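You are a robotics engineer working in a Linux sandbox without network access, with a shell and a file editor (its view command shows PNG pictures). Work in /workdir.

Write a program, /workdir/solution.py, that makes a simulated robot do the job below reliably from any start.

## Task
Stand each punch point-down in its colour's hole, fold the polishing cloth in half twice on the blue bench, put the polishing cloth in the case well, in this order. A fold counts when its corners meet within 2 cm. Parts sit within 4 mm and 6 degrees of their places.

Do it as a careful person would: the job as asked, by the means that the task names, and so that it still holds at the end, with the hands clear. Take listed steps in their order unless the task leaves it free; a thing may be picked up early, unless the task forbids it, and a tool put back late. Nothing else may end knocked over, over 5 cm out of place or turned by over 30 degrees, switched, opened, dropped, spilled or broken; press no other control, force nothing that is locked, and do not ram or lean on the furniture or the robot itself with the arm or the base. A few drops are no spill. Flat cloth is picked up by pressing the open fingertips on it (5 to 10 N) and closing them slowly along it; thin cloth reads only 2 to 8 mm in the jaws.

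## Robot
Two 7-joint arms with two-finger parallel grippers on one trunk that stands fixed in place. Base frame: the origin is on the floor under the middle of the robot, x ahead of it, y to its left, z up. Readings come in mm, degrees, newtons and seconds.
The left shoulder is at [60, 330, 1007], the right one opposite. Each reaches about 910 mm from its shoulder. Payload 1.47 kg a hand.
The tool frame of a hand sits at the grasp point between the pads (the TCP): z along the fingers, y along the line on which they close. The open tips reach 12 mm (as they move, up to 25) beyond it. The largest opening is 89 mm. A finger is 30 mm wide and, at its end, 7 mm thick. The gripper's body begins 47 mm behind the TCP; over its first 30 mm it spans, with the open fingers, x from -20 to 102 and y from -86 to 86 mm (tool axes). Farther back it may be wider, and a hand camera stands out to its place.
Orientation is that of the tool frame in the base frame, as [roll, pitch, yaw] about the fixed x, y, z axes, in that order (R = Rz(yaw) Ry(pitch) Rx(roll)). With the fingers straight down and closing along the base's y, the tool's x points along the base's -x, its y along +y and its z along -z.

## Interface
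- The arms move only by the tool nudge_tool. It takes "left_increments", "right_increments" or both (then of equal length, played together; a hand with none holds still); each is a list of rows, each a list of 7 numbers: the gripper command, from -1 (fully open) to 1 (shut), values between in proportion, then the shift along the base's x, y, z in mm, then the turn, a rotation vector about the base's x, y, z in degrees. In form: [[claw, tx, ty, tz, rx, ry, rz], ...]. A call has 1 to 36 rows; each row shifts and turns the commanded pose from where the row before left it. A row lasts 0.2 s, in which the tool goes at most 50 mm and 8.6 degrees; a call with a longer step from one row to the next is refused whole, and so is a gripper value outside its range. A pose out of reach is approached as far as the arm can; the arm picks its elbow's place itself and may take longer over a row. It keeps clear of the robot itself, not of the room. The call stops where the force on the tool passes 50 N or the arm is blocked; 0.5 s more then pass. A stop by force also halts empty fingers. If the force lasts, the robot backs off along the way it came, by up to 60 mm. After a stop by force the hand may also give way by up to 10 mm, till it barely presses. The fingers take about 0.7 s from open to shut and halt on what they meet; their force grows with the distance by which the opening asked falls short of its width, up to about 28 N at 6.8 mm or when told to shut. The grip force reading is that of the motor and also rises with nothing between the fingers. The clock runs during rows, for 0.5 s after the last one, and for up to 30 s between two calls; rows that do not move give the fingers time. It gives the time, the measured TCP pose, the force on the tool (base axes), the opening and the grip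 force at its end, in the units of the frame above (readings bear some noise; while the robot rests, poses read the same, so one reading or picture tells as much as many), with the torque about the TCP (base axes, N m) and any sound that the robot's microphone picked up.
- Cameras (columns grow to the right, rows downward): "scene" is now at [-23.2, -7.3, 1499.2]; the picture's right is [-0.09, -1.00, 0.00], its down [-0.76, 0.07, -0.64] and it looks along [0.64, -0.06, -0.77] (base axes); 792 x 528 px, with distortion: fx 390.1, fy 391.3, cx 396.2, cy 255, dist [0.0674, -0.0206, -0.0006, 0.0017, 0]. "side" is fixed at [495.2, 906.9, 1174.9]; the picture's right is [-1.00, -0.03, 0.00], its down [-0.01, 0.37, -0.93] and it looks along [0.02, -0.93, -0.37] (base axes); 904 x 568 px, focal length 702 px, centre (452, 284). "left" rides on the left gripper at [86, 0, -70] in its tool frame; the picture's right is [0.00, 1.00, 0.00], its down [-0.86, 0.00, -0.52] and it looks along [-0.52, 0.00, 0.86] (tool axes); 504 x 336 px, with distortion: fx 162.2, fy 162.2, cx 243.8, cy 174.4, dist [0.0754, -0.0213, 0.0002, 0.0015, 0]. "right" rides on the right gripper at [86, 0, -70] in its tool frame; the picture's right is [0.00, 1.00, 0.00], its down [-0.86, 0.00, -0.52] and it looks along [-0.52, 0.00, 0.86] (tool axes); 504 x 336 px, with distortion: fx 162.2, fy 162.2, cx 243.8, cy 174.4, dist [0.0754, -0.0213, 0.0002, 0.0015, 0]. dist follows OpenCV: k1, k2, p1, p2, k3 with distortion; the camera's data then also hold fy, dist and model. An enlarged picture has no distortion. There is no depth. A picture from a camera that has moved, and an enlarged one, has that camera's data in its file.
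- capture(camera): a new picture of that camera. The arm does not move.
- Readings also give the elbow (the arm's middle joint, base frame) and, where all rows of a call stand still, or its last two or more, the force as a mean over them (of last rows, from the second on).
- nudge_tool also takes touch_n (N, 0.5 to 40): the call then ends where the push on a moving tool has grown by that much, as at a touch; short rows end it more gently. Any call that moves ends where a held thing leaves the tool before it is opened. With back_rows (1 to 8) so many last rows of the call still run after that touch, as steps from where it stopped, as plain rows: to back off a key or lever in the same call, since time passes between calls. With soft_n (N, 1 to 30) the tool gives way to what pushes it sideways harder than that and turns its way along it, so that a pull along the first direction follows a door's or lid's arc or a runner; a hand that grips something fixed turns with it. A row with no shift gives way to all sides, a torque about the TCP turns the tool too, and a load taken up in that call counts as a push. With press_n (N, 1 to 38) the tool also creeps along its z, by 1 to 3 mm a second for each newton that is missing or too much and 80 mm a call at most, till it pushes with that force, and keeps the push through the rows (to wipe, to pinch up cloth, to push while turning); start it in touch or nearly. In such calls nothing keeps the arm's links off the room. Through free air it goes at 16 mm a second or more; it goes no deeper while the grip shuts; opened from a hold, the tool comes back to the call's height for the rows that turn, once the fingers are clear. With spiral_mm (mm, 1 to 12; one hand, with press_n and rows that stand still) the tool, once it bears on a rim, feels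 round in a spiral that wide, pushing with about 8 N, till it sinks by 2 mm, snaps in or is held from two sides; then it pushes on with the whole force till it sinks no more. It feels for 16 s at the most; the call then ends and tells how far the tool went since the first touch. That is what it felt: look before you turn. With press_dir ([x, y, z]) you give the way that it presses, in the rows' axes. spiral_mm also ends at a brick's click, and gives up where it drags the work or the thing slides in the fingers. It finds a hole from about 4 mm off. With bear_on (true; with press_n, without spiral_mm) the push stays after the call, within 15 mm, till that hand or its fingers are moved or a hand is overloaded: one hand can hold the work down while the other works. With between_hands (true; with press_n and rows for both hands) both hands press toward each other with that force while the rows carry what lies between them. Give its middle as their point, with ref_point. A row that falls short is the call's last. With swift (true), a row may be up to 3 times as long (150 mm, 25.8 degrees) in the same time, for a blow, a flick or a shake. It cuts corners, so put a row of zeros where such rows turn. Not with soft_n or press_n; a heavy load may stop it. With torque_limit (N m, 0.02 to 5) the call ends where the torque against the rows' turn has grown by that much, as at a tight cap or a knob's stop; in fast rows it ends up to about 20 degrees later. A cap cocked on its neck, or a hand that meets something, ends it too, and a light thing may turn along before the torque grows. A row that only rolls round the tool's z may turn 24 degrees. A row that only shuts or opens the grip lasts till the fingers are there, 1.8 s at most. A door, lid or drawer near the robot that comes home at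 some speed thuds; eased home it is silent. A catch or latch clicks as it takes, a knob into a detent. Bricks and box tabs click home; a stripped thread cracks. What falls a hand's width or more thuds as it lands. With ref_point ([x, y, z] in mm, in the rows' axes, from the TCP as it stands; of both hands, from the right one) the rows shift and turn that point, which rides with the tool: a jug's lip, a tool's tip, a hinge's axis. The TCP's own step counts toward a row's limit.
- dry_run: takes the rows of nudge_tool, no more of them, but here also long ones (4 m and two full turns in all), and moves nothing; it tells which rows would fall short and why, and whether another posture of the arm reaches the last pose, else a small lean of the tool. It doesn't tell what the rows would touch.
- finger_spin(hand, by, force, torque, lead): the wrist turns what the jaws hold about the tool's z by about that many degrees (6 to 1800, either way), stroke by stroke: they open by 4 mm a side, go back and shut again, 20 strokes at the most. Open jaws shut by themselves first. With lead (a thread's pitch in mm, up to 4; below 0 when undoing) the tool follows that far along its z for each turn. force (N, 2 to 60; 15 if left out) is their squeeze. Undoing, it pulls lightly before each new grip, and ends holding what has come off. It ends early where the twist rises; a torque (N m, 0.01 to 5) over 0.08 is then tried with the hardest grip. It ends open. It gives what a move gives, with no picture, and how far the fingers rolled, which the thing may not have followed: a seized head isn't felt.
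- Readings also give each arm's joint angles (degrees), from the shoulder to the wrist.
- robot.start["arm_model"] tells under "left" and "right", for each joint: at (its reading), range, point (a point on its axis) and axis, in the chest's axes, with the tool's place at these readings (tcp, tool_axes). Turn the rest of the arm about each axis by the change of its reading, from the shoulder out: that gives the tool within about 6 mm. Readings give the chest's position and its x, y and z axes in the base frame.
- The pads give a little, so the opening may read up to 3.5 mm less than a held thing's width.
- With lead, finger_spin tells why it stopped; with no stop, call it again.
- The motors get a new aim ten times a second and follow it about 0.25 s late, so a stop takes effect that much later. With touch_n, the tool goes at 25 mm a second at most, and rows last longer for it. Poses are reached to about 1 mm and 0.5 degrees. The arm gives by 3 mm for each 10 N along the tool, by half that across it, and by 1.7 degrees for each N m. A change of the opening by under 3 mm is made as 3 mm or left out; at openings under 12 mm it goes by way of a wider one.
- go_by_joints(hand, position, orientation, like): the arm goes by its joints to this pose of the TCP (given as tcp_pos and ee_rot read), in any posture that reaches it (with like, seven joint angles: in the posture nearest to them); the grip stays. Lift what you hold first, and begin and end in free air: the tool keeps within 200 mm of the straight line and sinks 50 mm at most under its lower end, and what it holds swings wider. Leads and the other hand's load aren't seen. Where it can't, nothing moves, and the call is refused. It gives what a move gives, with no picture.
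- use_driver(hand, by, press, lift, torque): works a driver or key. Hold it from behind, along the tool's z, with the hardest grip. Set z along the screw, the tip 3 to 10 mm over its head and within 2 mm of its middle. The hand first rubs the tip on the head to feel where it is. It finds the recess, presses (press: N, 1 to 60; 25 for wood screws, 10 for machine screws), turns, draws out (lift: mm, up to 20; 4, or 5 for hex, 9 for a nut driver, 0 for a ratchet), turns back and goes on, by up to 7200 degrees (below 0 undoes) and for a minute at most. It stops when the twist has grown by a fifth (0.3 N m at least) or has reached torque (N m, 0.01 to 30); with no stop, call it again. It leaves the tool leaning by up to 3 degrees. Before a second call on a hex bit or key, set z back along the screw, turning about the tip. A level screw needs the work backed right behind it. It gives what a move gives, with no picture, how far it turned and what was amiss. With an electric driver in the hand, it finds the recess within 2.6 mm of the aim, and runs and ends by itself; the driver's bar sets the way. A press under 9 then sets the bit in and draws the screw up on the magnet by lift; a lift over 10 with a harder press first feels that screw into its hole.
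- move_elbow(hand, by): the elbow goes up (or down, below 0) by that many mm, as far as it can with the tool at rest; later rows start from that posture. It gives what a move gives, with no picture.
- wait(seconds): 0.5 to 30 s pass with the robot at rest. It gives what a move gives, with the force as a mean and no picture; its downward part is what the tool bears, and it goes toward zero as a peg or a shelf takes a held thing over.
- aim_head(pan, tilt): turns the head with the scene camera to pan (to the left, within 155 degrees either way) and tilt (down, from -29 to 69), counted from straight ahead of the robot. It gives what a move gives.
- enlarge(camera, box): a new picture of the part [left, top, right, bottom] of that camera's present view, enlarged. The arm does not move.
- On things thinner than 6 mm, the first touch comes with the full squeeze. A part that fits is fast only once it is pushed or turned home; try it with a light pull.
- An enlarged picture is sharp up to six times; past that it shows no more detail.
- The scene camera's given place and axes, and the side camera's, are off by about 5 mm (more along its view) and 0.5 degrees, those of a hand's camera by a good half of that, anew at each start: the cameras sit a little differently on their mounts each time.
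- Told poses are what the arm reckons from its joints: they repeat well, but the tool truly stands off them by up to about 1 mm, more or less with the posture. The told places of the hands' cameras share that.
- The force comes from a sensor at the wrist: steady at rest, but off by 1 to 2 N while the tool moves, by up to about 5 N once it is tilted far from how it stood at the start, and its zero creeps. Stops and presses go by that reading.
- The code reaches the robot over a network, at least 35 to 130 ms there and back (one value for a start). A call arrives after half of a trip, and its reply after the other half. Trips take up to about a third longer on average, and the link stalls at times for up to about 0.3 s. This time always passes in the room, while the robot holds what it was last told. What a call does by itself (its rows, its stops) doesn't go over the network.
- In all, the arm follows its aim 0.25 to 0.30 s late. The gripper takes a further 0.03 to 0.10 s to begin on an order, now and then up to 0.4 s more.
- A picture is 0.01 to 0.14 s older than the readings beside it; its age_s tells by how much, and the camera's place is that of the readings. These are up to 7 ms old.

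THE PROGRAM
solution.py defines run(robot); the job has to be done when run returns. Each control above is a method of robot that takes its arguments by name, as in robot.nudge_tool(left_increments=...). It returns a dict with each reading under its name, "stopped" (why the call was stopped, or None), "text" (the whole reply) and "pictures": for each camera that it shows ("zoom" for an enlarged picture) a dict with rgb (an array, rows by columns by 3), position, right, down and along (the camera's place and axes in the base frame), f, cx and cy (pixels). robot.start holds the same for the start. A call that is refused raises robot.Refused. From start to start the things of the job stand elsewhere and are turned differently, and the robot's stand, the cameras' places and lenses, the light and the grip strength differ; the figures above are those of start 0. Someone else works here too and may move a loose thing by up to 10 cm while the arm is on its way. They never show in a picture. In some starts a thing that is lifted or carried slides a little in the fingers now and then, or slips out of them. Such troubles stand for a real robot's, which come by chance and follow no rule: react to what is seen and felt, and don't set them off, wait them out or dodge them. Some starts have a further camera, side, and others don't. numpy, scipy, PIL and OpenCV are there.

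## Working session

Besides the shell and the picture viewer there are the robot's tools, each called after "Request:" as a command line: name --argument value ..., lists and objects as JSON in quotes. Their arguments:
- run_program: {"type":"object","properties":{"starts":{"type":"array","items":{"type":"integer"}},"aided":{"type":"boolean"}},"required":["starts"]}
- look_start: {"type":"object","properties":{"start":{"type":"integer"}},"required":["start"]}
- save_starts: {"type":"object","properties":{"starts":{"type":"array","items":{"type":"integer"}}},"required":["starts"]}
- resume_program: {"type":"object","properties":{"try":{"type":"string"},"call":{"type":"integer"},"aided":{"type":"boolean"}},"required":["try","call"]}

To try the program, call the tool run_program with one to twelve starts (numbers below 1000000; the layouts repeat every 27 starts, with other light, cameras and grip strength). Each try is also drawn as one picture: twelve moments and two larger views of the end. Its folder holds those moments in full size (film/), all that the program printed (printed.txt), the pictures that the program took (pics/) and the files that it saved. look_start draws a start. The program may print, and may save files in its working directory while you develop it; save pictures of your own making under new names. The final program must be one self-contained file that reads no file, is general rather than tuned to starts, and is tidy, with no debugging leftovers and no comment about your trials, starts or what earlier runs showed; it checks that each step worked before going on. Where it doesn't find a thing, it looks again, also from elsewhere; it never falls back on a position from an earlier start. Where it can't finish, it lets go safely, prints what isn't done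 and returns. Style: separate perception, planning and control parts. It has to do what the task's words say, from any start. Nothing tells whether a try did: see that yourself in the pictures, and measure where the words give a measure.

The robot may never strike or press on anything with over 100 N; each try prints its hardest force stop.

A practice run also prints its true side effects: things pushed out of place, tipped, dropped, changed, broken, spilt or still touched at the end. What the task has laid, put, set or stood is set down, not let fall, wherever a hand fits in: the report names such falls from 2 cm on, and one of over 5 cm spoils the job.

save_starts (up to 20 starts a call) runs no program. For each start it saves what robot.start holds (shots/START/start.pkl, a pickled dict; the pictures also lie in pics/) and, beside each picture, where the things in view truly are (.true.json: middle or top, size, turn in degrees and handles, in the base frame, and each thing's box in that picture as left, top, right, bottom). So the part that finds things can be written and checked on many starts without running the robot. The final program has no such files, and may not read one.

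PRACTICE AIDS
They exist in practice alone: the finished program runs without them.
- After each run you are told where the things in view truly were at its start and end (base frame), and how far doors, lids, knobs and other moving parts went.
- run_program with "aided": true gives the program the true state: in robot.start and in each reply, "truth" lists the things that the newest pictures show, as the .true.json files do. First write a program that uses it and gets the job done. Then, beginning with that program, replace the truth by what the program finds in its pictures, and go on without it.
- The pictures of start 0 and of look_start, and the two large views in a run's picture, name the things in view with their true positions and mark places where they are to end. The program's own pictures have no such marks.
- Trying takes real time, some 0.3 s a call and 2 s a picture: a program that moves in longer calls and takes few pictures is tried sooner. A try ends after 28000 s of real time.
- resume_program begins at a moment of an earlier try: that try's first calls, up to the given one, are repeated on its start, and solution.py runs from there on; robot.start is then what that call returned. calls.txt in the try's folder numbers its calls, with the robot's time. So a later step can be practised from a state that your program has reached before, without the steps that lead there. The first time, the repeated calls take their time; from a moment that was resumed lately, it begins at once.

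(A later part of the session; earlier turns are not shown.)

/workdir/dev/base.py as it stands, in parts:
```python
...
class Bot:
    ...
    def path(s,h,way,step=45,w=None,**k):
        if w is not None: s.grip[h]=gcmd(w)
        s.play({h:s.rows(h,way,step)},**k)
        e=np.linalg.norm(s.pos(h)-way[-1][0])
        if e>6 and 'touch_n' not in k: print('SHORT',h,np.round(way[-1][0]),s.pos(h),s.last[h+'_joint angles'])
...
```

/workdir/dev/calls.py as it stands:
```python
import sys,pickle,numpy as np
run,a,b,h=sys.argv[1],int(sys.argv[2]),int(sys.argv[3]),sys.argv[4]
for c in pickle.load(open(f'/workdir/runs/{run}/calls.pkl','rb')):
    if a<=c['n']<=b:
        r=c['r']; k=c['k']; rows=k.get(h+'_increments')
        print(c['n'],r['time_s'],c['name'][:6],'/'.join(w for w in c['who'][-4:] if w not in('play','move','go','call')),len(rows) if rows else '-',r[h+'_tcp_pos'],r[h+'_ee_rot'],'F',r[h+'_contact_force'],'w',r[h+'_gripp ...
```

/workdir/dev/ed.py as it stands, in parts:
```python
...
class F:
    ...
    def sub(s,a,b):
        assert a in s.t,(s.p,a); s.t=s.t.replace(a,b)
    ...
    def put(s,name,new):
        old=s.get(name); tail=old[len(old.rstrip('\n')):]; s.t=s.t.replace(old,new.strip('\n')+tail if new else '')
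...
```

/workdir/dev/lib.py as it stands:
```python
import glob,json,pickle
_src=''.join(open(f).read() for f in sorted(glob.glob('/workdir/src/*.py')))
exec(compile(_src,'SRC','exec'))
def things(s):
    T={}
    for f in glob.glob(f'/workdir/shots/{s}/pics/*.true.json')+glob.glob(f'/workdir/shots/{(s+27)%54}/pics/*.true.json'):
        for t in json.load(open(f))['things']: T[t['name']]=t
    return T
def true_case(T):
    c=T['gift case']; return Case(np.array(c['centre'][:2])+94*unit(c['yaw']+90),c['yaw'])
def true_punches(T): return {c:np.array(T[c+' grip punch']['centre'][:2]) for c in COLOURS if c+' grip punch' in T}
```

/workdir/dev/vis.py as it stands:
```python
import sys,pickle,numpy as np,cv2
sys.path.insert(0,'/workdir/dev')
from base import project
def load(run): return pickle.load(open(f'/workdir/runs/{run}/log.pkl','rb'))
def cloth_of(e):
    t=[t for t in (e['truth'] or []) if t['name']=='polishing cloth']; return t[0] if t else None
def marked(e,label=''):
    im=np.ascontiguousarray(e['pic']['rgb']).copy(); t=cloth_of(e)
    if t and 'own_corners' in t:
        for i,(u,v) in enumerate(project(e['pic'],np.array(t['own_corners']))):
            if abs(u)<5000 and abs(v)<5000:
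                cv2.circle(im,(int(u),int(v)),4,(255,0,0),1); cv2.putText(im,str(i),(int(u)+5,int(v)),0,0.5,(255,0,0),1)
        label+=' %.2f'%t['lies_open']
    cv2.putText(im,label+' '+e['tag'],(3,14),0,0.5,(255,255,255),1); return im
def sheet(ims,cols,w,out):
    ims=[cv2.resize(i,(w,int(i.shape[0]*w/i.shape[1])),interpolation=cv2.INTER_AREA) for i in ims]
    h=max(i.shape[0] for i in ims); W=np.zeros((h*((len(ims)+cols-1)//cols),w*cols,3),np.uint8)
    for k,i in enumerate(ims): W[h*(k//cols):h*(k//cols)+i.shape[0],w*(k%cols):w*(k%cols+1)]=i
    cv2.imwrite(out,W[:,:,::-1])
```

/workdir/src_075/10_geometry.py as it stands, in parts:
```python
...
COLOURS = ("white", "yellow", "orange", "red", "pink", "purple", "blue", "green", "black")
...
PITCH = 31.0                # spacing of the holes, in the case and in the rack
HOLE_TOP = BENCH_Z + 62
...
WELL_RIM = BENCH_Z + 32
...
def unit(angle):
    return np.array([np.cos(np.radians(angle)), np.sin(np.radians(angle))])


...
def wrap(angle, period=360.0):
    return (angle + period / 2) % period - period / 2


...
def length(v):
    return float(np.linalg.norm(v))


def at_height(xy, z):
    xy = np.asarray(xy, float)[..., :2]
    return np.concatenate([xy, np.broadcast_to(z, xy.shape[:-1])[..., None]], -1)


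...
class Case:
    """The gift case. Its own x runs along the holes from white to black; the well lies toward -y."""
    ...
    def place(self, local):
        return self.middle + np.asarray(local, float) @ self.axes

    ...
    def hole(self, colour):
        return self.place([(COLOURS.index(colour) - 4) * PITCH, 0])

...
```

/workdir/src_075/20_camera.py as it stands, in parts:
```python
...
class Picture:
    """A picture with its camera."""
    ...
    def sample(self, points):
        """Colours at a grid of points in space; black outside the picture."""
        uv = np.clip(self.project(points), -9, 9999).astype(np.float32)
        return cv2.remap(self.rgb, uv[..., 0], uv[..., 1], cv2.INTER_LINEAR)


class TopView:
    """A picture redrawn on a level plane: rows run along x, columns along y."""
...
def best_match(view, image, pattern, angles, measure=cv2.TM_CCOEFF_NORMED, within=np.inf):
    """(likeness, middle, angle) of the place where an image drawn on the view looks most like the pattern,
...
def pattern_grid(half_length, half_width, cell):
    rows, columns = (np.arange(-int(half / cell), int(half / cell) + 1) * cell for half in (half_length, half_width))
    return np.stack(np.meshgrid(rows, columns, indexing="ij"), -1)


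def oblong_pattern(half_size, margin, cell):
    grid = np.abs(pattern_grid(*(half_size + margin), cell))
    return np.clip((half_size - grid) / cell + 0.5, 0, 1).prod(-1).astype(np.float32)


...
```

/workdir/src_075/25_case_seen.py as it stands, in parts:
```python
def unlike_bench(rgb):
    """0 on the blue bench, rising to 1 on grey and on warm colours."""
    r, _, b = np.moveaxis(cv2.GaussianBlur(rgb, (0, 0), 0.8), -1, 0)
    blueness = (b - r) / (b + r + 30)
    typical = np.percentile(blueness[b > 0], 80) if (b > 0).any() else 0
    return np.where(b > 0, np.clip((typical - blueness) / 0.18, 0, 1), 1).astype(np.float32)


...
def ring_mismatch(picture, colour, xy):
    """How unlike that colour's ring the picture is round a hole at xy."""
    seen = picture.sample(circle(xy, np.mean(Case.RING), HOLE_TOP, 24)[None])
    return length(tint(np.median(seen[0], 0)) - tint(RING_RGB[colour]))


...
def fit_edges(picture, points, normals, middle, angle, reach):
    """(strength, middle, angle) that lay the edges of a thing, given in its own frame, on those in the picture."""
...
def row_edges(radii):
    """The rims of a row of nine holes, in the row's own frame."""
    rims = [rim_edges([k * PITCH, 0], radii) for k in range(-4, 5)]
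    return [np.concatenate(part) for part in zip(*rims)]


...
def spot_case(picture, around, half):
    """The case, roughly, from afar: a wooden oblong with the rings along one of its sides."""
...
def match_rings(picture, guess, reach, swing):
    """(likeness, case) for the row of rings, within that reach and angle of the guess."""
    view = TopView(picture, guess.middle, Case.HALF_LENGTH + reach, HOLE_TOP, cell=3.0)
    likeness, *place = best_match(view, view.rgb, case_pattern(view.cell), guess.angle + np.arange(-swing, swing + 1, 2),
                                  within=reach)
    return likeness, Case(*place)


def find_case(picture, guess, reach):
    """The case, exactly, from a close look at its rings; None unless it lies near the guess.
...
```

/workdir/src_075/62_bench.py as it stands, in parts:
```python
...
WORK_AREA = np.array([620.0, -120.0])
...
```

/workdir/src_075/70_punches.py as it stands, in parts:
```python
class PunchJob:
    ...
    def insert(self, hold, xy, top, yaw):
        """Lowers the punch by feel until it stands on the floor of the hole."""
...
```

```bash
cd /workdir && cat > dev/caset.py <<'E'
import sys; sys.path.insert(0,'dev')
exec(open('dev/lib.py').read())
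D=pickle.load(open('v/casedb.pkl','rb'))
old=is_wood
def new(rgb):
    r, g, b = np.moveaxis(rgb, -1, 0)
    return (r > 1.06 * b + 2) & (r - g > 0.42 * (r - b)) & (b > 0.42 * g)
import time
res={}
for name,fn in (('old',old),('new',new)):
    is_wood=fn; out=[]; t0=time.time()
    for d in D:
        if d['tag']=='view_rings' or (d['tag']=='look_into' and d['pic']['f']<200): continue
        p=Picture(d['pic']); tc=true_case(d['T'])
        around,half=(tc.well,130) if d['tag']=='look_into' else (WORK_AREA,380)
        view = TopView(p, around, half + 170, WELL_RIM, cell=5.0)
        size = np.array([Case.HALF_LENGTH, (Case.BAR_HALF_WIDTH - Case.WELL_FRONT) / 2])
        pattern = oblong_pattern(size, 35, view.cell)
        wood = is_wood(cv2.blur(view.rgb, (2, 2))).astype(np.float32)
        fit, centre, angle = best_match(view, wood, pattern, np.arange(0, 180, 3), cv2.TM_CCOEFF)
        fit/=pattern.size*pattern.var()
        c0=tc.middle-(size[1]-Case.BAR_HALF_WIDTH)*unit(tc.angle+90)
        out.append((d['run'],d['n'],d['tag'],d['cam'],round(fit,2),round(length(centre-c0)),round(abs(wrap(angle-tc.angle,180)))))
    res[name]=out; print(name,time.time()-t0,len(out),'bad',sum(o[4]<.3 or o[5]>30 or o[6]>6 for o in out),'fit pct',np.percentile([o[4] for o in out],[0,1,5,50]))
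for a,b in zip(res['old'],res['new']):
    if any(o[4]<.45 or o[5]>25 or o[6]>6 for o in (a,b)): print(a,b[4:])
E
python dev/caset.py
```

```text
old 21.120590448379517 439 bad 16 fit pct [0.44999999 0.4738     0.51999998 0.81      ]
new 20.743531942367554 439 bad 29 fit pct [0.37       0.43000001 0.44999999 0.80000001]
('023_start5', 3, 'overviews', 'scene', np.float32(0.81), 41, 1) (np.float32(0.78), 31, 1)
('023_start5', 14, 'overviews', 'scene', np.float32(0.81), 41, 1) (np.float32(0.78), 31, 1)
('027_start0', 3, 'overviews', 'scene', np.float32(0.75), 26, 0) (np.float32(0.73), 24, 3)
('027_start0', 17, 'overviews', 'scene', np.float32(0.74), 26, 0) (np.float32(0.72), 24, 3)
('030_start10', 214, 'overviews', 'left', np.float32(0.83), 27, 0) (np.float32(0.82), 29, 0)
('054_start60', 5, 'overviews', 'scene', np.float32(0.83), 27, 1) (np.float32(0.82), 31, 1)
('054_start60', 28, 'overviews', 'scene', np.float32(0.83), 27, 1) (np.float32(0.81), 27, 1)
('054_start60', 143, 'overviews', 'scene', np.float32(0.8), 27, 1) (np.float32(0.8), 31, 1)
('054_start60', 151, 'overviews', 'right', np.float32(0.69), 32, 1) (np.float32(0.72), 27, 2)
('055_start64', 5, 'overviews', 'scene', np.float32(0.79), 29, 0) (np.float32(0.76), 36, 0)
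('055_start64', 17, 'overviews', 'scene', np.float32(0.79), 29, 0) (np.float32(0.77), 36, 0)
('056_start58', 5, 'overviews', 'scene', np.float32(0.81), 22, 1) (np.float32(0.8), 32, 1)
('056_start58', 31, 'overviews', 'scene', np.float32(0.81), 22, 1) (np.float32(0.8), 32, 1)
('057_start93', 273, 'look_into', 'left', np.float32(0.51), 3, 1) (np.float32(0.44), 3, 1)
('064_start117', 5, 'overviews', 'scene', np.float32(0.84), 30, 4) (np.float32(0.82), 32, 1)
('064_start117', 31, 'overviews', 'scene', np.float32(0.84), 35, 1) (np.float32(0.83), 35, 1)
('064_start117', 159, 'overviews', 'scene', np.float32(0.73), 35, 1) (np.float32(0.74), 35, 1)
('064_start117', 332, 'look_into', 'right', np.float32(0.59), 7, 1) (np.float32(0.41), 90, 82)
('064_start117', 334, 'look_into', 'right', np.float32(0.58), 7, 1) (np.float32(0.41), 90, 82)
('064_start117', 354, 'overviews', 'scene', np.float32(0.73), 35, 1) (np.float32(0.74), 35, 1)
('064_start119', 5, 'overviews', 'scene', np.float32(0.61), 26, 1) (np.float32(0.59), 40, 1)
('064_start119', 31, 'overviews', 'scene', np.float32(0.61), 26, 1) (np.float32(0.58), 35, 1)
('064_start119', 210, 'overviews', 'scene', np.float32(0.58), 26, 1) (np.float32(0.55), 40, 1)
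('067_start147', 143, 'look_into', 'left', np.float32(0.51), 3, 1) (np.float32(0.44), 3, 1)
('067_start147', 145, 'look_into', 'left', np.float32(0.51), 3, 1) (np.float32(0.44), 3, 1)
('067_start148', 187, 'overviews', 'scene', np.float32(0.69), 22, 0) (np.float32(0.56), 487, 69)
('067_start148', 191, 'overviews', 'left', np.float32(0.6), 5, 0) (np.float32(0.61), 465, 39)
('067_start148', 193, 'overviews', 'left', np.float32(0.59), 45, 90) (np.float32(0.46), 222, 21)
('070_start139', 4, 'overviews', 'scene', np.float32(0.84), 26, 1) (np.float32(0.83), 31, 1)
('070_start139', 21, 'overviews', 'scene', np.float32(0.84), 26, 1) (np.float32(0.83), 31, 1)
('070_start139', 182, 'overviews', 'left', np.float32(0.68), 79, 2) (np.float32(0.66), 35, 1)
('070_start142', 171, 'look_into', 'right', np.float32(0.54), 7, 0) (np.float32(0.44), 7, 0)
('070_start145', 4, 'overviews', 'scene', np.float32(0.75), 33, 0) (np.float32(0.73), 36, 0)
('070_start145', 21, 'overviews', 'scene', np.float32(0.75), 33, 0) (np.float32(0.73), 36, 0)
('070_start145', 156, 'look_into', 'right', np.float32(0.48), 9, 3) (np.float32(0.44), 5, 3)
('070_start145', 158, 'look_into', 'right', np.float32(0.49), 9, 3) (np.float32(0.44), 5, 3)
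('070_start160', 169, 'look_into', 'right', np.float32(0.78), 7, 3) (np.float32(0.43), 8, 0)
('070_start160', 171, 'look_into', 'right', np.float32(0.77), 7, 3) (np.float32(0.44), 8, 0)
('071_start139', 154, 'overviews', 'scene', np.float32(0.82), 26, 1) (np.float32(0.82), 29, 1)
('071_start185', 172, 'overviews', 'scene', np.float32(0.72), 26, 0) (np.float32(0.7), 26, 0)
('071_start185', 306, 'look_into', 'right', np.float32(0.48), 4, 0) (np.float32(0.44), 4, 0)
('071_start185', 308, 'look_into', 'right', np.float32(0.47), 4, 0) (np.float32(0.44), 3, 0)
('075_start192', 276, 'look_into', 'left', np.float32(0.45), 7, 1) (np.float32(0.37), 7, 2)
('075_start192', 278, 'look_into', 'left', np.float32(0.46), 7, 2) (np.float32(0.39), 7, 2)
('075_start193', 5, 'overviews', 'scene', np.float32(0.8), 28, 2) (np.float32(0.79), 33, 1)
('075_start193', 31, 'overviews', 'scene', np.float32(0.81), 28, 2) (np.float32(0.8), 33, 1)
('075_start193', 156, 'overviews', 'scene', np.float32(0.8), 28, 2) (np.float32(0.81), 28, 1)
('075_start200', 350, 'look_into', 'left', np.float32(0.49), 12, 2) (np.float32(0.44), 9, 2)
('075_start200', 352, 'look_into', 'left', np.float32(0.48), 12, 2) (np.float32(0.43), 9, 2)
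('075_start210', 22, 'look_into', 'right', np.float32(0.65), 43, 86) (np.float32(0.81), 7, 1)
('075_start210', 24, 'look_into', 'right', np.float32(0.66), 42, 83) (np.float32(0.85), 7, 1)
('075_start210', 29, 'look_into', 'right', np.float32(0.64), 43, 86) (np.float32(0.81), 7, 1)
('075_start210', 31, 'look_into', 'right', np.float32(0.67), 42, 83) (np.float32(0.85), 7, 1)
('shot0', 0, 'overviews', 'scene', np.float32(0.74), 26, 0) (np.float32(0.72), 26, 0)
('shot5', 0, 'overviews', 'scene', np.float32(0.81), 41, 1) (np.float32(0.78), 31, 1)
('shot6', 0, 'overviews', 'scene', np.float32(0.83), 18, 1) (np.float32(0.82), 27, 1)
('shot18', 0, 'overviews', 'scene', np.float32(0.84), 23, 0) (np.float32(0.82), 28, 0)
('shot26', 0, 'overviews', 'scene', np.float32(0.68), 29, 2) (np.float32(0.69), 29, 2)
('shot28', 0, 'overviews', 'scene', np.float32(0.83), 28, 2) (np.float32(0.81), 28, 2)
('shot32', 0, 'overviews', 'scene', np.float32(0.75), 51, 1) (np.float32(0.75), 31, 1)
```

```bash
cd /workdir && cat > dev/caset.py <<'E'
import sys; sys.path.insert(0,'dev')
exec(open('dev/lib.py').read())
D=pickle.load(open('v/casedb.pkl','rb'))
old=spot_case
def variant(w,four,reach):
  def f(picture, around, half):
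    view = TopView(picture, around, half + 170, WELL_RIM, cell=5.0)
    size = np.array([Case.HALF_LENGTH, (Case.BAR_HALF_WIDTH - Case.WELL_FRONT) / 2])
    pattern = oblong_pattern(size, 35, view.cell)
    wood = np.float32((1-w)*is_wood(cv2.blur(view.rgb, (2, 2)))+w*unlike_bench(view.rgb)*(view.rgb.sum(-1)>0))
    fits=[best_match(view, wood, pattern, np.arange(0, 180, 3), cv2.TM_CCOEFF)]
    if four: fits.append(best_match(view, wood, pattern, fits[0][2]+np.arange(60, 121, 3), cv2.TM_CCOEFF))
    sides = [Case(centre + (size[1] - Case.BAR_HALF_WIDTH) * unit(own + 90), own) for _,centre,angle in fits for own in (angle, angle + 180)]
    m=sorted((match_rings(picture, side, reach, 6) for side in sides), key=lambda match: -match[0])
    return fits[0][0]/pattern.size/pattern.var(), m[0][0], m[1][0], m[0][1]
  return f
import time
res={}
for name,fn in (('old',variant(0,0,30)),('mix',variant(.5,0,30)),('mix4',variant(.5,1,39)),('mix3',variant(.35,1,39))):
    out=[]; t0=time.time()
    for d in D:
        if d['tag']=='view_rings' or (d['tag']=='look_into' and d['pic']['f']<200): continue
        p=Picture(d['pic']); tc=true_case(d['T'])
        around,half=(tc.well,130) if d['tag']=='look_into' else (WORK_AREA,380)
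        fit,l1,l2,c=fn(p,around,half)
        out.append((d['run'],d['n'],d['tag'],d['cam'],round(float(fit),2),round(length(c.middle-tc.middle)),round(abs(wrap(c.angle-tc.angle))),round(l1,2),round(l2,2)))
    res[name]=out; print(name,time.time()-t0,len(out),'bad',sum(o[4]<.3 or o[5]>40 or o[6]>6 for o in out),'fit pct',np.percentile([o[4] for o in out],[0,1,5,50]),'margin',np.percentile([o[7]-o[8] for o in out if o[2]=='look_into'],[0,1,5,50]).round(2))
for r in zip(*res.values()):
    if any(o[4]<.4 or o[5]>(40 if o[2]=='overviews' else 15) or o[6]>6 for o in r): print(r[0],*[b[4:] for b in r[1:]])
E
python dev/caset.py
```

```text
old 43.6447172164917 439 bad 11 fit pct [0.45   0.4738 0.52   0.81  ] margin [0.01 0.03 0.18 0.5 ]
mix 41.88661050796509 439 bad 6 fit pct [0.55 0.57 0.6  0.76] margin [0.   0.15 0.18 0.51]
mix4 67.36601066589355 439 bad 1 fit pct [0.55 0.57 0.6  0.76] margin [0.03 0.1  0.17 0.45]
mix3 63.50596857070923 439 bad 1 fit pct [0.52   0.5438 0.58   0.77  ] margin [0.03 0.13 0.17 0.45]
('023_start5', 3, 'overviews', 'scene', 0.81, 17, 7, 0.27, 0.15) (0.7, 8, 5, 0.4, 0.15) (0.7, 10, 1, 0.8, 0.19) (0.73, 6, 3, 0.57, 0.18)
('023_start5', 14, 'overviews', 'scene', 0.81, 17, 7, 0.27, 0.15) (0.7, 8, 5, 0.4, 0.15) (0.7, 10, 1, 0.8, 0.19) (0.74, 6, 3, 0.57, 0.18)
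('030_start20', 236, 'overviews', 'left', 0.71, 3, 1, 0.75, 0.09) (0.64, 96, 90, 0.11, 0.06) (0.64, 3, 1, 0.78, 0.13) (0.66, 2, 1, 0.77, 0.12)
('057_start88', 164, 'look_into', 'right', 0.82, 208, 179, 0.2, 0.19) (0.77, 2, 0, 0.19, 0.19) (0.77, 177, 90, 0.22, 0.19) (0.78, 177, 90, 0.22, 0.19)
('067_start148', 193, 'overviews', 'left', 0.59, 93, 84, 0.09, 0.02) (0.64, 93, 84, 0.09, 0.02) (0.64, 13, 1, 0.75, 0.22) (0.63, 13, 1, 0.75, 0.22)
('070_start139', 182, 'overviews', 'left', 0.68, 90, 2, 0.2, 0.17) (0.65, 11, 1, 0.74, 0.14) (0.65, 11, 1, 0.74, 0.18) (0.64, 18, 4, 0.42, 0.21)
('070_start145', 156, 'look_into', 'right', 0.48, 30, 1, 0.59, 0.14) (0.59, 31, 0, 0.59, 0.16) (0.59, 31, 0, 0.59, 0.22) (0.56, 31, 0, 0.59, 0.17)
('070_start145', 158, 'look_into', 'right', 0.49, 30, 1, 0.6, 0.13) (0.6, 31, 0, 0.57, 0.16) (0.6, 31, 0, 0.57, 0.22) (0.56, 31, 0, 0.57, 0.17)
('075_start203', 5, 'overviews', 'scene', 0.69, 13, 1, 0.74, 0.07) (0.66, 102, 85, 0.1, 0.05) (0.66, 12, 1, 0.77, 0.21) (0.66, 11, 1, 0.75, 0.19)
('075_start203', 31, 'overviews', 'scene', 0.7, 13, 1, 0.74, 0.08) (0.66, 102, 85, 0.1, 0.05) (0.66, 12, 1, 0.77, 0.21) (0.66, 11, 1, 0.75, 0.19)
('075_start210', 22, 'look_into', 'right', 0.65, 175, 100, 0.2, 0.12) (0.65, 1, 1, 0.74, 0.2) (0.65, 1, 1, 0.74, 0.23) (0.64, 1, 1, 0.74, 0.23)
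('075_start210', 24, 'look_into', 'right', 0.66, 175, 103, 0.17, 0.16) (0.69, 5, 1, 0.76, 0.21) (0.69, 5, 1, 0.76, 0.23) (0.67, 5, 1, 0.76, 0.23)
('075_start210', 29, 'look_into', 'right', 0.64, 175, 100, 0.2, 0.12) (0.65, 1, 1, 0.73, 0.2) (0.65, 1, 1, 0.73, 0.22) (0.64, 1, 1, 0.73, 0.22)
('075_start210', 31, 'look_into', 'right', 0.67, 173, 103, 0.17, 0.16) (0.69, 5, 1, 0.76, 0.21) (0.69, 5, 1, 0.76, 0.23) (0.68, 5, 1, 0.76, 0.23)
('shot5', 0, 'overviews', 'scene', 0.81, 17, 7, 0.27, 0.14) (0.71, 12, 7, 0.28, 0.15) (0.71, 6, 3, 0.58, 0.19) (0.74, 6, 3, 0.58, 0.19)
('shot14', 0, 'overviews', 'scene', 0.7, 7, 1, 0.75, 0.07) (0.66, 110, 85, 0.11, 0.03) (0.66, 7, 1, 0.75, 0.15) (0.67, 7, 1, 0.75, 0.15)
('shot32', 0, 'overviews', 'scene', 0.75, 23, 7, 0.2, 0.14) (0.65, 19, 5, 0.27, 0.14) (0.65, 10, 1, 0.6, 0.16) (0.68, 15, 3, 0.41, 0.14)
```

```bash
cd /workdir && cat > /tmp/a.py <<'E'
import sys; sys.path.insert(0,'dev')
exec(open('dev/lib.py').read())
from vis import sheet
D=pickle.load(open('v/casedb.pkl','rb'))
out=[]; ims=[]; rk=[]
for d in D:
    if d['tag']=='overviews' or d['pic']['f']<200: continue
    p=Picture(d['pic']); tc=true_case(d['T'])
    rough = match_rings(p, tc, 12, 2)[1]
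    strength, middle, angle = fit_edges(p, *row_edges(Case.RING), rough.middle, rough.angle, 6.0)
    case=Case(middle,angle); m=p.sample(at_height(case.place(pattern_grid(140, 17, 17)[:, ::2]),HOLE_TOP))
    r,g,b=np.moveaxis(m,-1,0)
    costs=sorted(sum(ring_mismatch(p, colour, Case(middle + k * PITCH * unit(angle), angle).hole(colour)) for colour in COLOURS) for k in range(-2,3))
    out.append((d['run'],d['n'],d['tag'],round(float(strength),2),round(is_wood(m).mean(),2),round(((r>1.08*b+2)&(r>1.05*g)).mean(),2),round(length(middle-tc.middle)),round(costs[0],1),round(costs[1],1)))
    if (d['run'],d['n'])==('057_start88',164) or out[-1][4]<.3 or strength<.5: ims.append(d['pic']['rgb'])
print(len(out)); print(np.percentile([o[3:] for o in out],[0,1,5,50,95,100],axis=0))
for o in out:
    if o[3]<.55 or o[4]<.45 or o[6]>12 or o[7]>9: print(o)
sheet(ims[:12],4,450,'v/a.png')
E
python /tmp/a.py
```

```text
437
[[ 0.52   0.32   0.79   0.     0.4    8.2  ]
 [ 0.54   0.41   0.82   0.     0.7    8.436]
 [ 0.57   0.65   0.85   1.     0.9    8.68 ]
 [ 0.76   0.97   1.     3.     1.9    9.7  ]
 [ 0.93   1.     1.     6.     4.1   10.5  ]
 [ 0.97   1.     1.     8.     5.7   11.1  ]]
('057_start88', 164, 'look_into', 0.52, np.float64(0.65), np.float64(0.82), 3, 4.5, 9.0)
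('057_start99', 148, 'look_into', 0.54, np.float64(0.76), np.float64(0.91), 1, 4.4, 9.6)
('064_start117', 349, 'look_into', 0.54, np.float64(0.74), np.float64(0.91), 4, 4.7, 8.5)
('071_start180', 24, 'view_rings', 0.71, np.float64(0.41), np.float64(1.0), 2, 4.6, 8.2)
('075_start190', 24, 'view_rings', 0.8, np.float64(0.44), np.float64(1.0), 5, 3.6, 9.4)
('075_start192', 146, 'look_into', 0.54, np.float64(0.82), np.float64(0.91), 3, 3.1, 9.0)
('075_start192', 257, 'look_into', 0.54, np.float64(0.82), np.float64(0.91), 3, 3.2, 8.9)
('075_start192', 276, 'look_into', 0.53, np.float64(0.82), np.float64(0.94), 3, 3.1, 8.9)
('075_start192', 278, 'look_into', 0.53, np.float64(0.79), np.float64(0.91), 3, 3.1, 8.9)
('075_start193', 24, 'view_rings', 0.59, np.float64(0.41), np.float64(0.91), 4, 4.4, 8.5)
('075_start193', 294, 'look_into', 0.54, np.float64(0.74), np.float64(0.82), 8, 4.4, 8.7)
('075_start206', 22, 'look_into', 0.68, np.float64(0.32), np.float64(1.0), 4, 5.7, 8.8)
('075_start206', 91, 'look_into', 0.64, np.float64(0.38), np.float64(0.88), 4, 5.0, 9.0)
('075_start206', 288, 'look_into', 0.56, np.float64(0.38), np.float64(0.85), 4, 4.7, 8.6)
('075_start206', 290, 'look_into', 0.57, np.float64(0.41), np.float64(0.85), 4, 4.1, 8.6)
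('075_start213', 24, 'view_rings', 0.83, np.float64(0.35), np.float64(0.94), 3, 4.0, 9.5)
```

View /workdir/v/a.png

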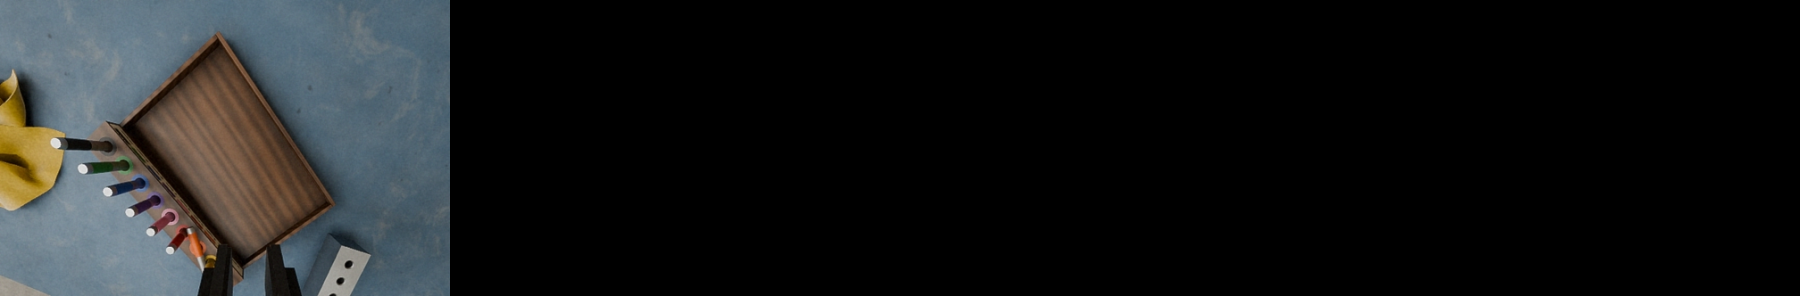

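```bash
cd /workdir && cat dev/ed.py && cat > /tmp/e.py <<'E'
import sys; sys.path.insert(0,'dev')
from ed import F
with F('25') as f:
    f.put('spot_case','''def spot_case(picture, around, half):
    """The case, roughly, from afar: a wooden oblong with the rings along one of its sides.
    Glare and cloth can hide some of the wood, so the oblong is also tried crosswise."""
    view = TopView(picture, around, half + 170, WELL_RIM, cell=5.0)
    size = np.array([Case.HALF_LENGTH, (Case.BAR_HALF_WIDTH - Case.WELL_FRONT) / 2])
    pattern = oblong_pattern(size, 35, view.cell)
    solid = np.float32(0.6 * is_wood(cv2.blur(view.rgb, (2, 2))) + 0.4 * unlike_bench(view.rgb) * view.rgb.any(-1))
    best = best_match(view, solid, pattern, np.arange(0, 180, 3), cv2.TM_CCOEFF)
    if best[0] < 0.3 * pattern.size * pattern.var():
        return None
    crosswise = best_match(view, solid, pattern, best[2] + np.arange(60, 121, 3), cv2.TM_CCOEFF)
    sides = [Case(centre + (size[1] - Case.BAR_HALF_WIDTH) * unit(own + 90), own)
             for _, centre, angle in (best, crosswise) for own in (angle, angle + 180)]
    return max((match_rings(picture, side, 39, 6) for side in sides), key=lambda match: match[0])[1]
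''')
    f.put('find_case','''def find_case(picture, guess, reach):
    """The case, exactly, from a close look at its rings; None unless it lies near the guess.
    The rings' edges place the row, and their colours tell which hole is which."""
    def mismatch(case):
        return np.mean([ring_mismatch(picture, colour, case.hole(colour)) for colour in COLOURS])

    rough = match_rings(picture, guess, reach, 2 * int(reach / 8))[1]
    strength, middle, angle = fit_edges(picture, *row_edges(Case.RING), rough.middle, rough.angle, 6.0)
    case = min((Case(middle + k * PITCH * unit(angle), angle) for k in range(-2, 3)), key=mismatch)
    return case if strength > 0.45 and mismatch(case) < 0.8 else None
''')
with F('62') as f:
    f.sub('''            spotted = spot_case(picture, guess.well, 130)
            if spotted is None or length(spotted.middle - guess.middle) < 40:
                break
            guess = spotted
        return spotted and find_case(picture, spotted, 12)
''','''            spotted = spot_case(picture, guess.well, 130) or guess
            found = find_case(picture, spotted, 12) or find_case(picture, guess, 12)
            if length((found or spotted).middle - guess.middle) < 40:
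                break
            guess = found or spotted
        return found
''')
E
python /tmp/e.py; cat > /tmp/a.py <<'E'
import sys; sys.path.insert(0,'dev')
exec(open('dev/lib.py').read())
D=pickle.load(open('v/casedb.pkl','rb')); rng=np.random.default_rng(0)
n=bad=0; neg=[]
for d in D:
    if d['tag']!='look_into' or d['pic']['f']<200: continue
    p=Picture(d['pic']); tc=true_case(d['T']); n+=1
    s=spot_case(p,tc.well+rng.uniform(-70,70,2),130); f=s and find_case(p,s,12)
    if not f or length(f.middle-tc.middle)>9: print('miss',d['run'],d['n'],s and (s.middle-tc.middle).round(),f and f.middle-tc.middle, find_case(p,tc,12) is not None)
    g=Case(tc.middle+rng.uniform(20,100)*unit(rng.uniform(0,360)),tc.angle+rng.uniform(-8,8)); f=find_case(p,g,12)
    if f and (length(f.middle-tc.middle)>9 or abs(wrap(f.angle-tc.angle))>1.5): print('false',d['run'],d['n'],(f.middle-tc.middle).round(),f.angle-tc.angle)
print(n)
E
python /tmp/a.py
```

```text
import re
class F:
    def __init__(s,n):
        import glob; s.p=glob.glob(f'/workdir/src/{n}*.py')[0]; s.t=open(s.p).read()
    def __enter__(s): return s
    def __exit__(s,*a):
        if a[0] is None: open(s.p,'w').write(s.t)
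    def sub(s,a,b):
        assert a in s.t,(s.p,a); s.t=s.t.replace(a,b)
    def get(s,name):
        m=re.search(r'^def %s\(.*?(?=^def |^class |^[A-Z#]|\Z)'%name,s.t,re.S|re.M) or re.search(r'^    def %s\(.*?(?=^    def |^\S|\Z)'%name,s.t,re.S|re.M)
        return m.group(0)
    def put(s,name,new):
        old=s.get(name); tail=old[len(old.rstrip('\n')):]; s.t=s.t.replace(old,new.strip('\n')+tail if new else '')
    def after(s,name,new):
        old=s.get(name); gap='\n\n' if old.startswith(' ') else '\n\n\n'; body=old.rstrip('\n'); s.t=s.t.replace(old,body+gap+new.strip('\n')+old[len(body):])
miss 057_start88 164 [  54. -157.] None True
false 070_start160 169 [12. 19.] 0.09381461951511483
false 071_start160 157 [-3. 24.] 0.02797784384651436
false 071_start160 295 [ 4. 22.] 0.015573377820032874
236
```

```bash
cd /workdir && cat > /tmp/a.py <<'E'
import sys; sys.path.insert(0,'dev')
from vis import *
ims=[]
for run,ns in (('075_start213',(210,228,244,250,260,266)),('075_start202',(200,218,234,240,250,256))):
    L=load(run)
    for e in L:
        if e['n'] in ns: ims.append(marked(e,str(e['n']))); print(run,e['n'],cloth_of(e)['own_corners'])
sheet(ims,3,640,'v/a.png')
E
python /tmp/a.py; python dev/calls.py 075_start213 210 226 right;  python dev/calls.py 075_start213 210 226 left; python dev/calls.py 075_start202 200 214 right
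```

```text
075_start213 210 [[591.0, 562.0, 741.0], [755.0, 321.0, 741.0], [507.0, 160.0, 741.0], [343.0, 405.0, 741.0]]
075_start213 228 [[680.0, 427.0, 741.0], [686.0, 422.0, 741.0], [451.0, 249.0, 741.0], [433.0, 282.0, 741.0]]
075_start213 244 [[647.0, 668.0, 741.0], [648.0, 662.0, 741.0], [361.0, 633.0, 741.0], [360.0, 670.0, 741.0]]
075_start213 250 [[594.0, 672.0, 741.0], [595.0, 666.0, 741.0], [321.0, 637.0, 722.0], [308.0, 675.0, 732.0]]
075_start213 260 [[597.0, 671.0, 742.0], [598.0, 666.0, 741.0], [590.0, 671.0, 752.0], [602.0, 668.0, 744.0]]
075_start213 266 [[597.0, 671.0, 742.0], [598.0, 666.0, 741.0], [590.0, 671.0, 751.0], [602.0, 668.0, 744.0]]
075_start202 200 [[594.0, 562.0, 741.0], [761.0, 324.0, 741.0], [515.0, 161.0, 741.0], [345.0, 404.0, 741.0]]
075_start202 218 [[684.0, 426.0, 741.0], [687.0, 421.0, 741.0], [444.0, 250.0, 741.0], [434.0, 263.0, 741.0]]
075_start202 234 [[649.0, 672.0, 742.0], [648.0, 666.0, 741.0], [355.0, 651.0, 741.0], [353.0, 666.0, 741.0]]
075_start202 240 [[599.0, 669.0, 742.0], [598.0, 663.0, 741.0], [308.0, 655.0, 729.0], [305.0, 669.0, 731.0]]
075_start202 250 [[601.0, 670.0, 743.0], [600.0, 664.0, 741.0], [593.0, 659.0, 746.0], [600.0, 670.0, 744.0]]
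075_start202 256 [[602.0, 669.0, 743.0], [601.0, 663.0, 741.0], [594.0, 658.0, 746.0], [601.0, 670.0, 744.0]]
211 349.5 go_by_ real_run/do/fold_once/rest - [331.6, -559.2, 1100.0] [179.8, 0.1, -19.7] F [-0.3, -0.1, 0.1] w 18.8 0.1 
212 354.5 nudge_ travel 22 [443.0, 294.8, 835.7] [-179.6, -13.3, 32.2] F [-0.2, -0.6, 0.9] w 49.6 0.0 
213 356.9 nudge_ travel - [443.1, 293.9, 833.8] [-179.7, -13.1, 32.2] F [-0.3, -0.3, 0.2] w 49.6 0.1 
214 359.1 nudge_ pinch/press 4 [441.5, 293.2, 769.9] [179.9, -12.9, 32.8] F [0.0, -0.4, 0.0] w 49.6 0.0 
215 360.2 nudge_ pinch/press/jaws 3 [441.8, 293.9, 767.5] [180.0, -13.1, 32.7] F [-0.2, -0.9, 5.6] w 50.0 1.1 
216 364.4 nudge_ fold_once/pinch/gather 9 [442.3, 293.2, 769.6] [180.0, -13.2, 32.4] F [0.9, -1.4, 5.8] w 12.4 1.1 
217 370.4 nudge_ fold_once/pinch/gather 3 [441.5, 293.5, 769.5] [-179.8, -12.9, 32.6] F [0.3, 0.0, 2.9] w 4.4 6.7 
218 371.8 nudge_ gather/squeeze/jaws - [441.5, 293.5, 769.5] [-179.8, -12.9, 32.6] F [0.2, -0.2, 2.9] w 4.4 6.5 
219 377.8 nudge_ gather/squeeze/jaws 2 [441.2, 292.8, 768.9] [179.8, -12.9, 32.6] F [-0.2, -0.7, 3.2] w 2.8 13.9 
220 382.9 nudge_ do/fold_once 19 [524.4, 174.9, 773.5] [-179.9, -0.9, 32.8] F [0.0, -0.3, 0.3] w 2.4 13.5 
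221 384.3 nudge_ do/fold_once/release 2 [524.4, 174.7, 773.4] [-179.9, -0.9, 32.8] F [-0.1, -0.4, 0.1] w 49.6 0.2 
222 385.9 nudge_ fold_once/release 1 [524.3, 173.9, 806.9] [-179.9, -0.9, 32.8] F [-0.3, -0.4, 0.2] w 49.6 0.0 
223 387.4 nudge_ release/lift 1 [523.8, 174.1, 852.4] [-179.9, -0.9, 32.8] F [0.0, -0.4, -0.1] w 49.6 0.1 
224 389.6 nudge_ fold_once - [523.8, 174.0, 852.4] [-179.9, -0.9, 32.8] F [-0.2, -0.5, -0.1] w 49.6 0.0 
225 391.1 nudge_ park 4 [521.3, 170.9, 1010.2] [-177.5, -9.8, 32.4] F [-0.1, -0.3, 0.0] w 49.6 0.1 
226 394.0 go_by_ do/fold_once/park/rest - [331.1, -559.8, 1100.1] [-180.0, 0.3, -20.0] F [-0.2, -0.3, 0.0] w 49.6 0.0 
211 349.5 go_by_ real_run/do/fold_once/rest - [656.2, 430.3, 1010.6] [180.0, -0.1, 32.7] F [0.0, 0.0, 0.0] w 88.8 0.1 
212 354.5 nudge_ travel - [656.1, 430.1, 1010.7] [-179.9, 0.0, 32.7] F [0.2, 0.1, 0.4] w 88.8 0.0 
213 356.9 nudge_ travel 5 [656.4, 430.4, 832.2] [-179.9, 0.0, 32.7] F [0.4, 0.0, 0.1] w 50.0 0.1 
214 359.1 nudge_ pinch/press 4 [656.6, 430.8, 768.0] [-179.9, 0.0, 32.7] F [0.6, 0.1, 0.1] w 50.0 0.0 
215 360.2 nudge_ pinch/press/jaws 3 [657.6, 430.8, 764.3] [-180.0, -0.3, 32.7] F [-1.3, -0.3, 6.0] w 50.4 0.9 
216 364.4 nudge_ fold_once/pinch/gather 9 [658.0, 431.7, 766.8] [179.8, -0.4, 32.3] F [0.0, 0.7, 5.1] w 12.4 0.5 
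217 370.4 nudge_ fold_once/pinch/gather 3 [657.1, 430.8, 766.4] [179.9, -0.4, 32.3] F [1.1, 0.1, 2.6] w 2.8 7.9 
218 371.8 nudge_ gather/squeeze/jaws 2 [656.7, 430.8, 766.4] [179.7, 0.2, 32.3] F [0.1, 0.2, 2.7] w 2.4 20.0 
219 377.8 nudge_ gather/squeeze/jaws - [656.7, 430.8, 766.4] [179.7, 0.1, 32.3] F [-0.2, 0.3, 2.8] w 2.4 20.1 
220 382.9 nudge_ do/fold_once 19 [734.8, 308.7, 774.0] [-179.9, -0.3, 32.8] F [0.3, 0.3, 1.2] w 2.8 20.4 
221 384.3 nudge_ do/fold_once/release 2 [734.5, 308.9, 773.3] [-179.9, -0.2, 32.8] F [0.4, 0.3, 0.2] w 49.6 0.1 
222 385.9 nudge_ fold_once/release 1 [734.1, 309.0, 808.7] [-179.9, -0.2, 32.8] F [0.2, 0.2, 0.2] w 49.6 0.0 
223 387.4 nudge_ release/lift 1 [734.3, 309.1, 851.1] [-179.8, -0.2, 32.8] F [0.2, 0.5, -0.1] w 49.6 0.1 
224 389.6 nudge_ fold_once 4 [730.8, 308.6, 1011.3] [175.8, -6.6, 33.0] F [0.5, 0.3, -0.1] w 49.6 0.0 
225 391.1 nudge_ park - [730.9, 308.5, 1011.3] [175.7, -6.6, 33.0] F [0.4, 0.2, 0.0] w 49.6 0.2 
226 394.0 go_by_ do/fold_once/park/rest - [730.8, 308.7, 1011.4] [175.7, -6.6, 33.0] F [0.6, 0.3, 0.0] w 49.6 0.0 
201 317.7 go_by_ real_run/do/fold_once/rest - [330.0, -559.6, 1099.8] [180.0, -0.2, -19.8] F [0.1, -0.1, -0.1] w 18.9 0.0 
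202 323.4 nudge_ travel 22 [449.4, 292.5, 834.9] [-179.9, -14.0, 32.8] F [-0.6, 0.4, -0.1] w 50.0 0.1 
203 325.1 nudge_ travel - [449.5, 292.7, 834.7] [-179.9, -14.0, 32.8] F [-0.5, 0.3, 0.0] w 50.0 0.0 
204 327.3 nudge_ pinch/press 4 [448.9, 294.0, 768.7] [-179.9, -14.0, 32.8] F [-0.6, 0.3, 0.2] w 50.0 0.1 
205 328.7 nudge_ pinch/press/jaws 3 [450.1, 295.6, 765.4] [-179.7, -14.2, 32.7] F [-1.2, -0.6, 5.3] w 50.3 1.0 
206 332.9 nudge_ fold_once/pinch/gather 9 [449.1, 296.4, 767.6] [-179.4, -14.3, 32.8] F [-1.3, 1.1, 6.1] w 13.3 1.2 
207 338.8 nudge_ fold_once/pinch/gather 3 [449.8, 294.5, 767.7] [-179.8, -13.9, 32.9] F [-0.6, 1.2, 2.7] w 4.8 4.0 
208 340.0 nudge_ gather/squeeze/jaws - [449.8, 294.5, 767.7] [-179.8, -13.9, 32.9] F [-0.6, 1.2, 2.7] w 4.8 4.6 
209 346.0 nudge_ gather/squeeze/jaws 2 [449.7, 294.6, 767.8] [-179.8, -14.0, 32.9] F [-0.3, 1.1, 2.9] w 3.0 9.2 
210 350.9 nudge_ do/fold_once 19 [532.7, 174.2, 773.8] [179.8, -1.9, 33.0] F [-0.1, 0.2, 0.3] w 3.0 20.1 
211 352.6 nudge_ do/fold_once/release 2 [532.6, 174.1, 773.6] [179.8, -1.9, 33.0] F [-0.2, 0.1, -0.2] w 49.6 0.0 
212 354.2 nudge_ fold_once/release 1 [531.5, 173.6, 807.7] [179.8, -1.9, 33.0] F [-0.1, 0.1, -0.1] w 49.6 0.1 
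213 355.7 nudge_ release/lift 1 [531.4, 173.5, 851.4] [179.8, -1.9, 33.0] F [-0.3, 0.0, -0.2] w 49.6 0.0 
214 357.9 nudge_ fold_once - [531.4, 173.5, 851.4] [179.8, -1.9, 33.0] F [-0.2, 0.1, 0.0] w 49.6 0.2 
```

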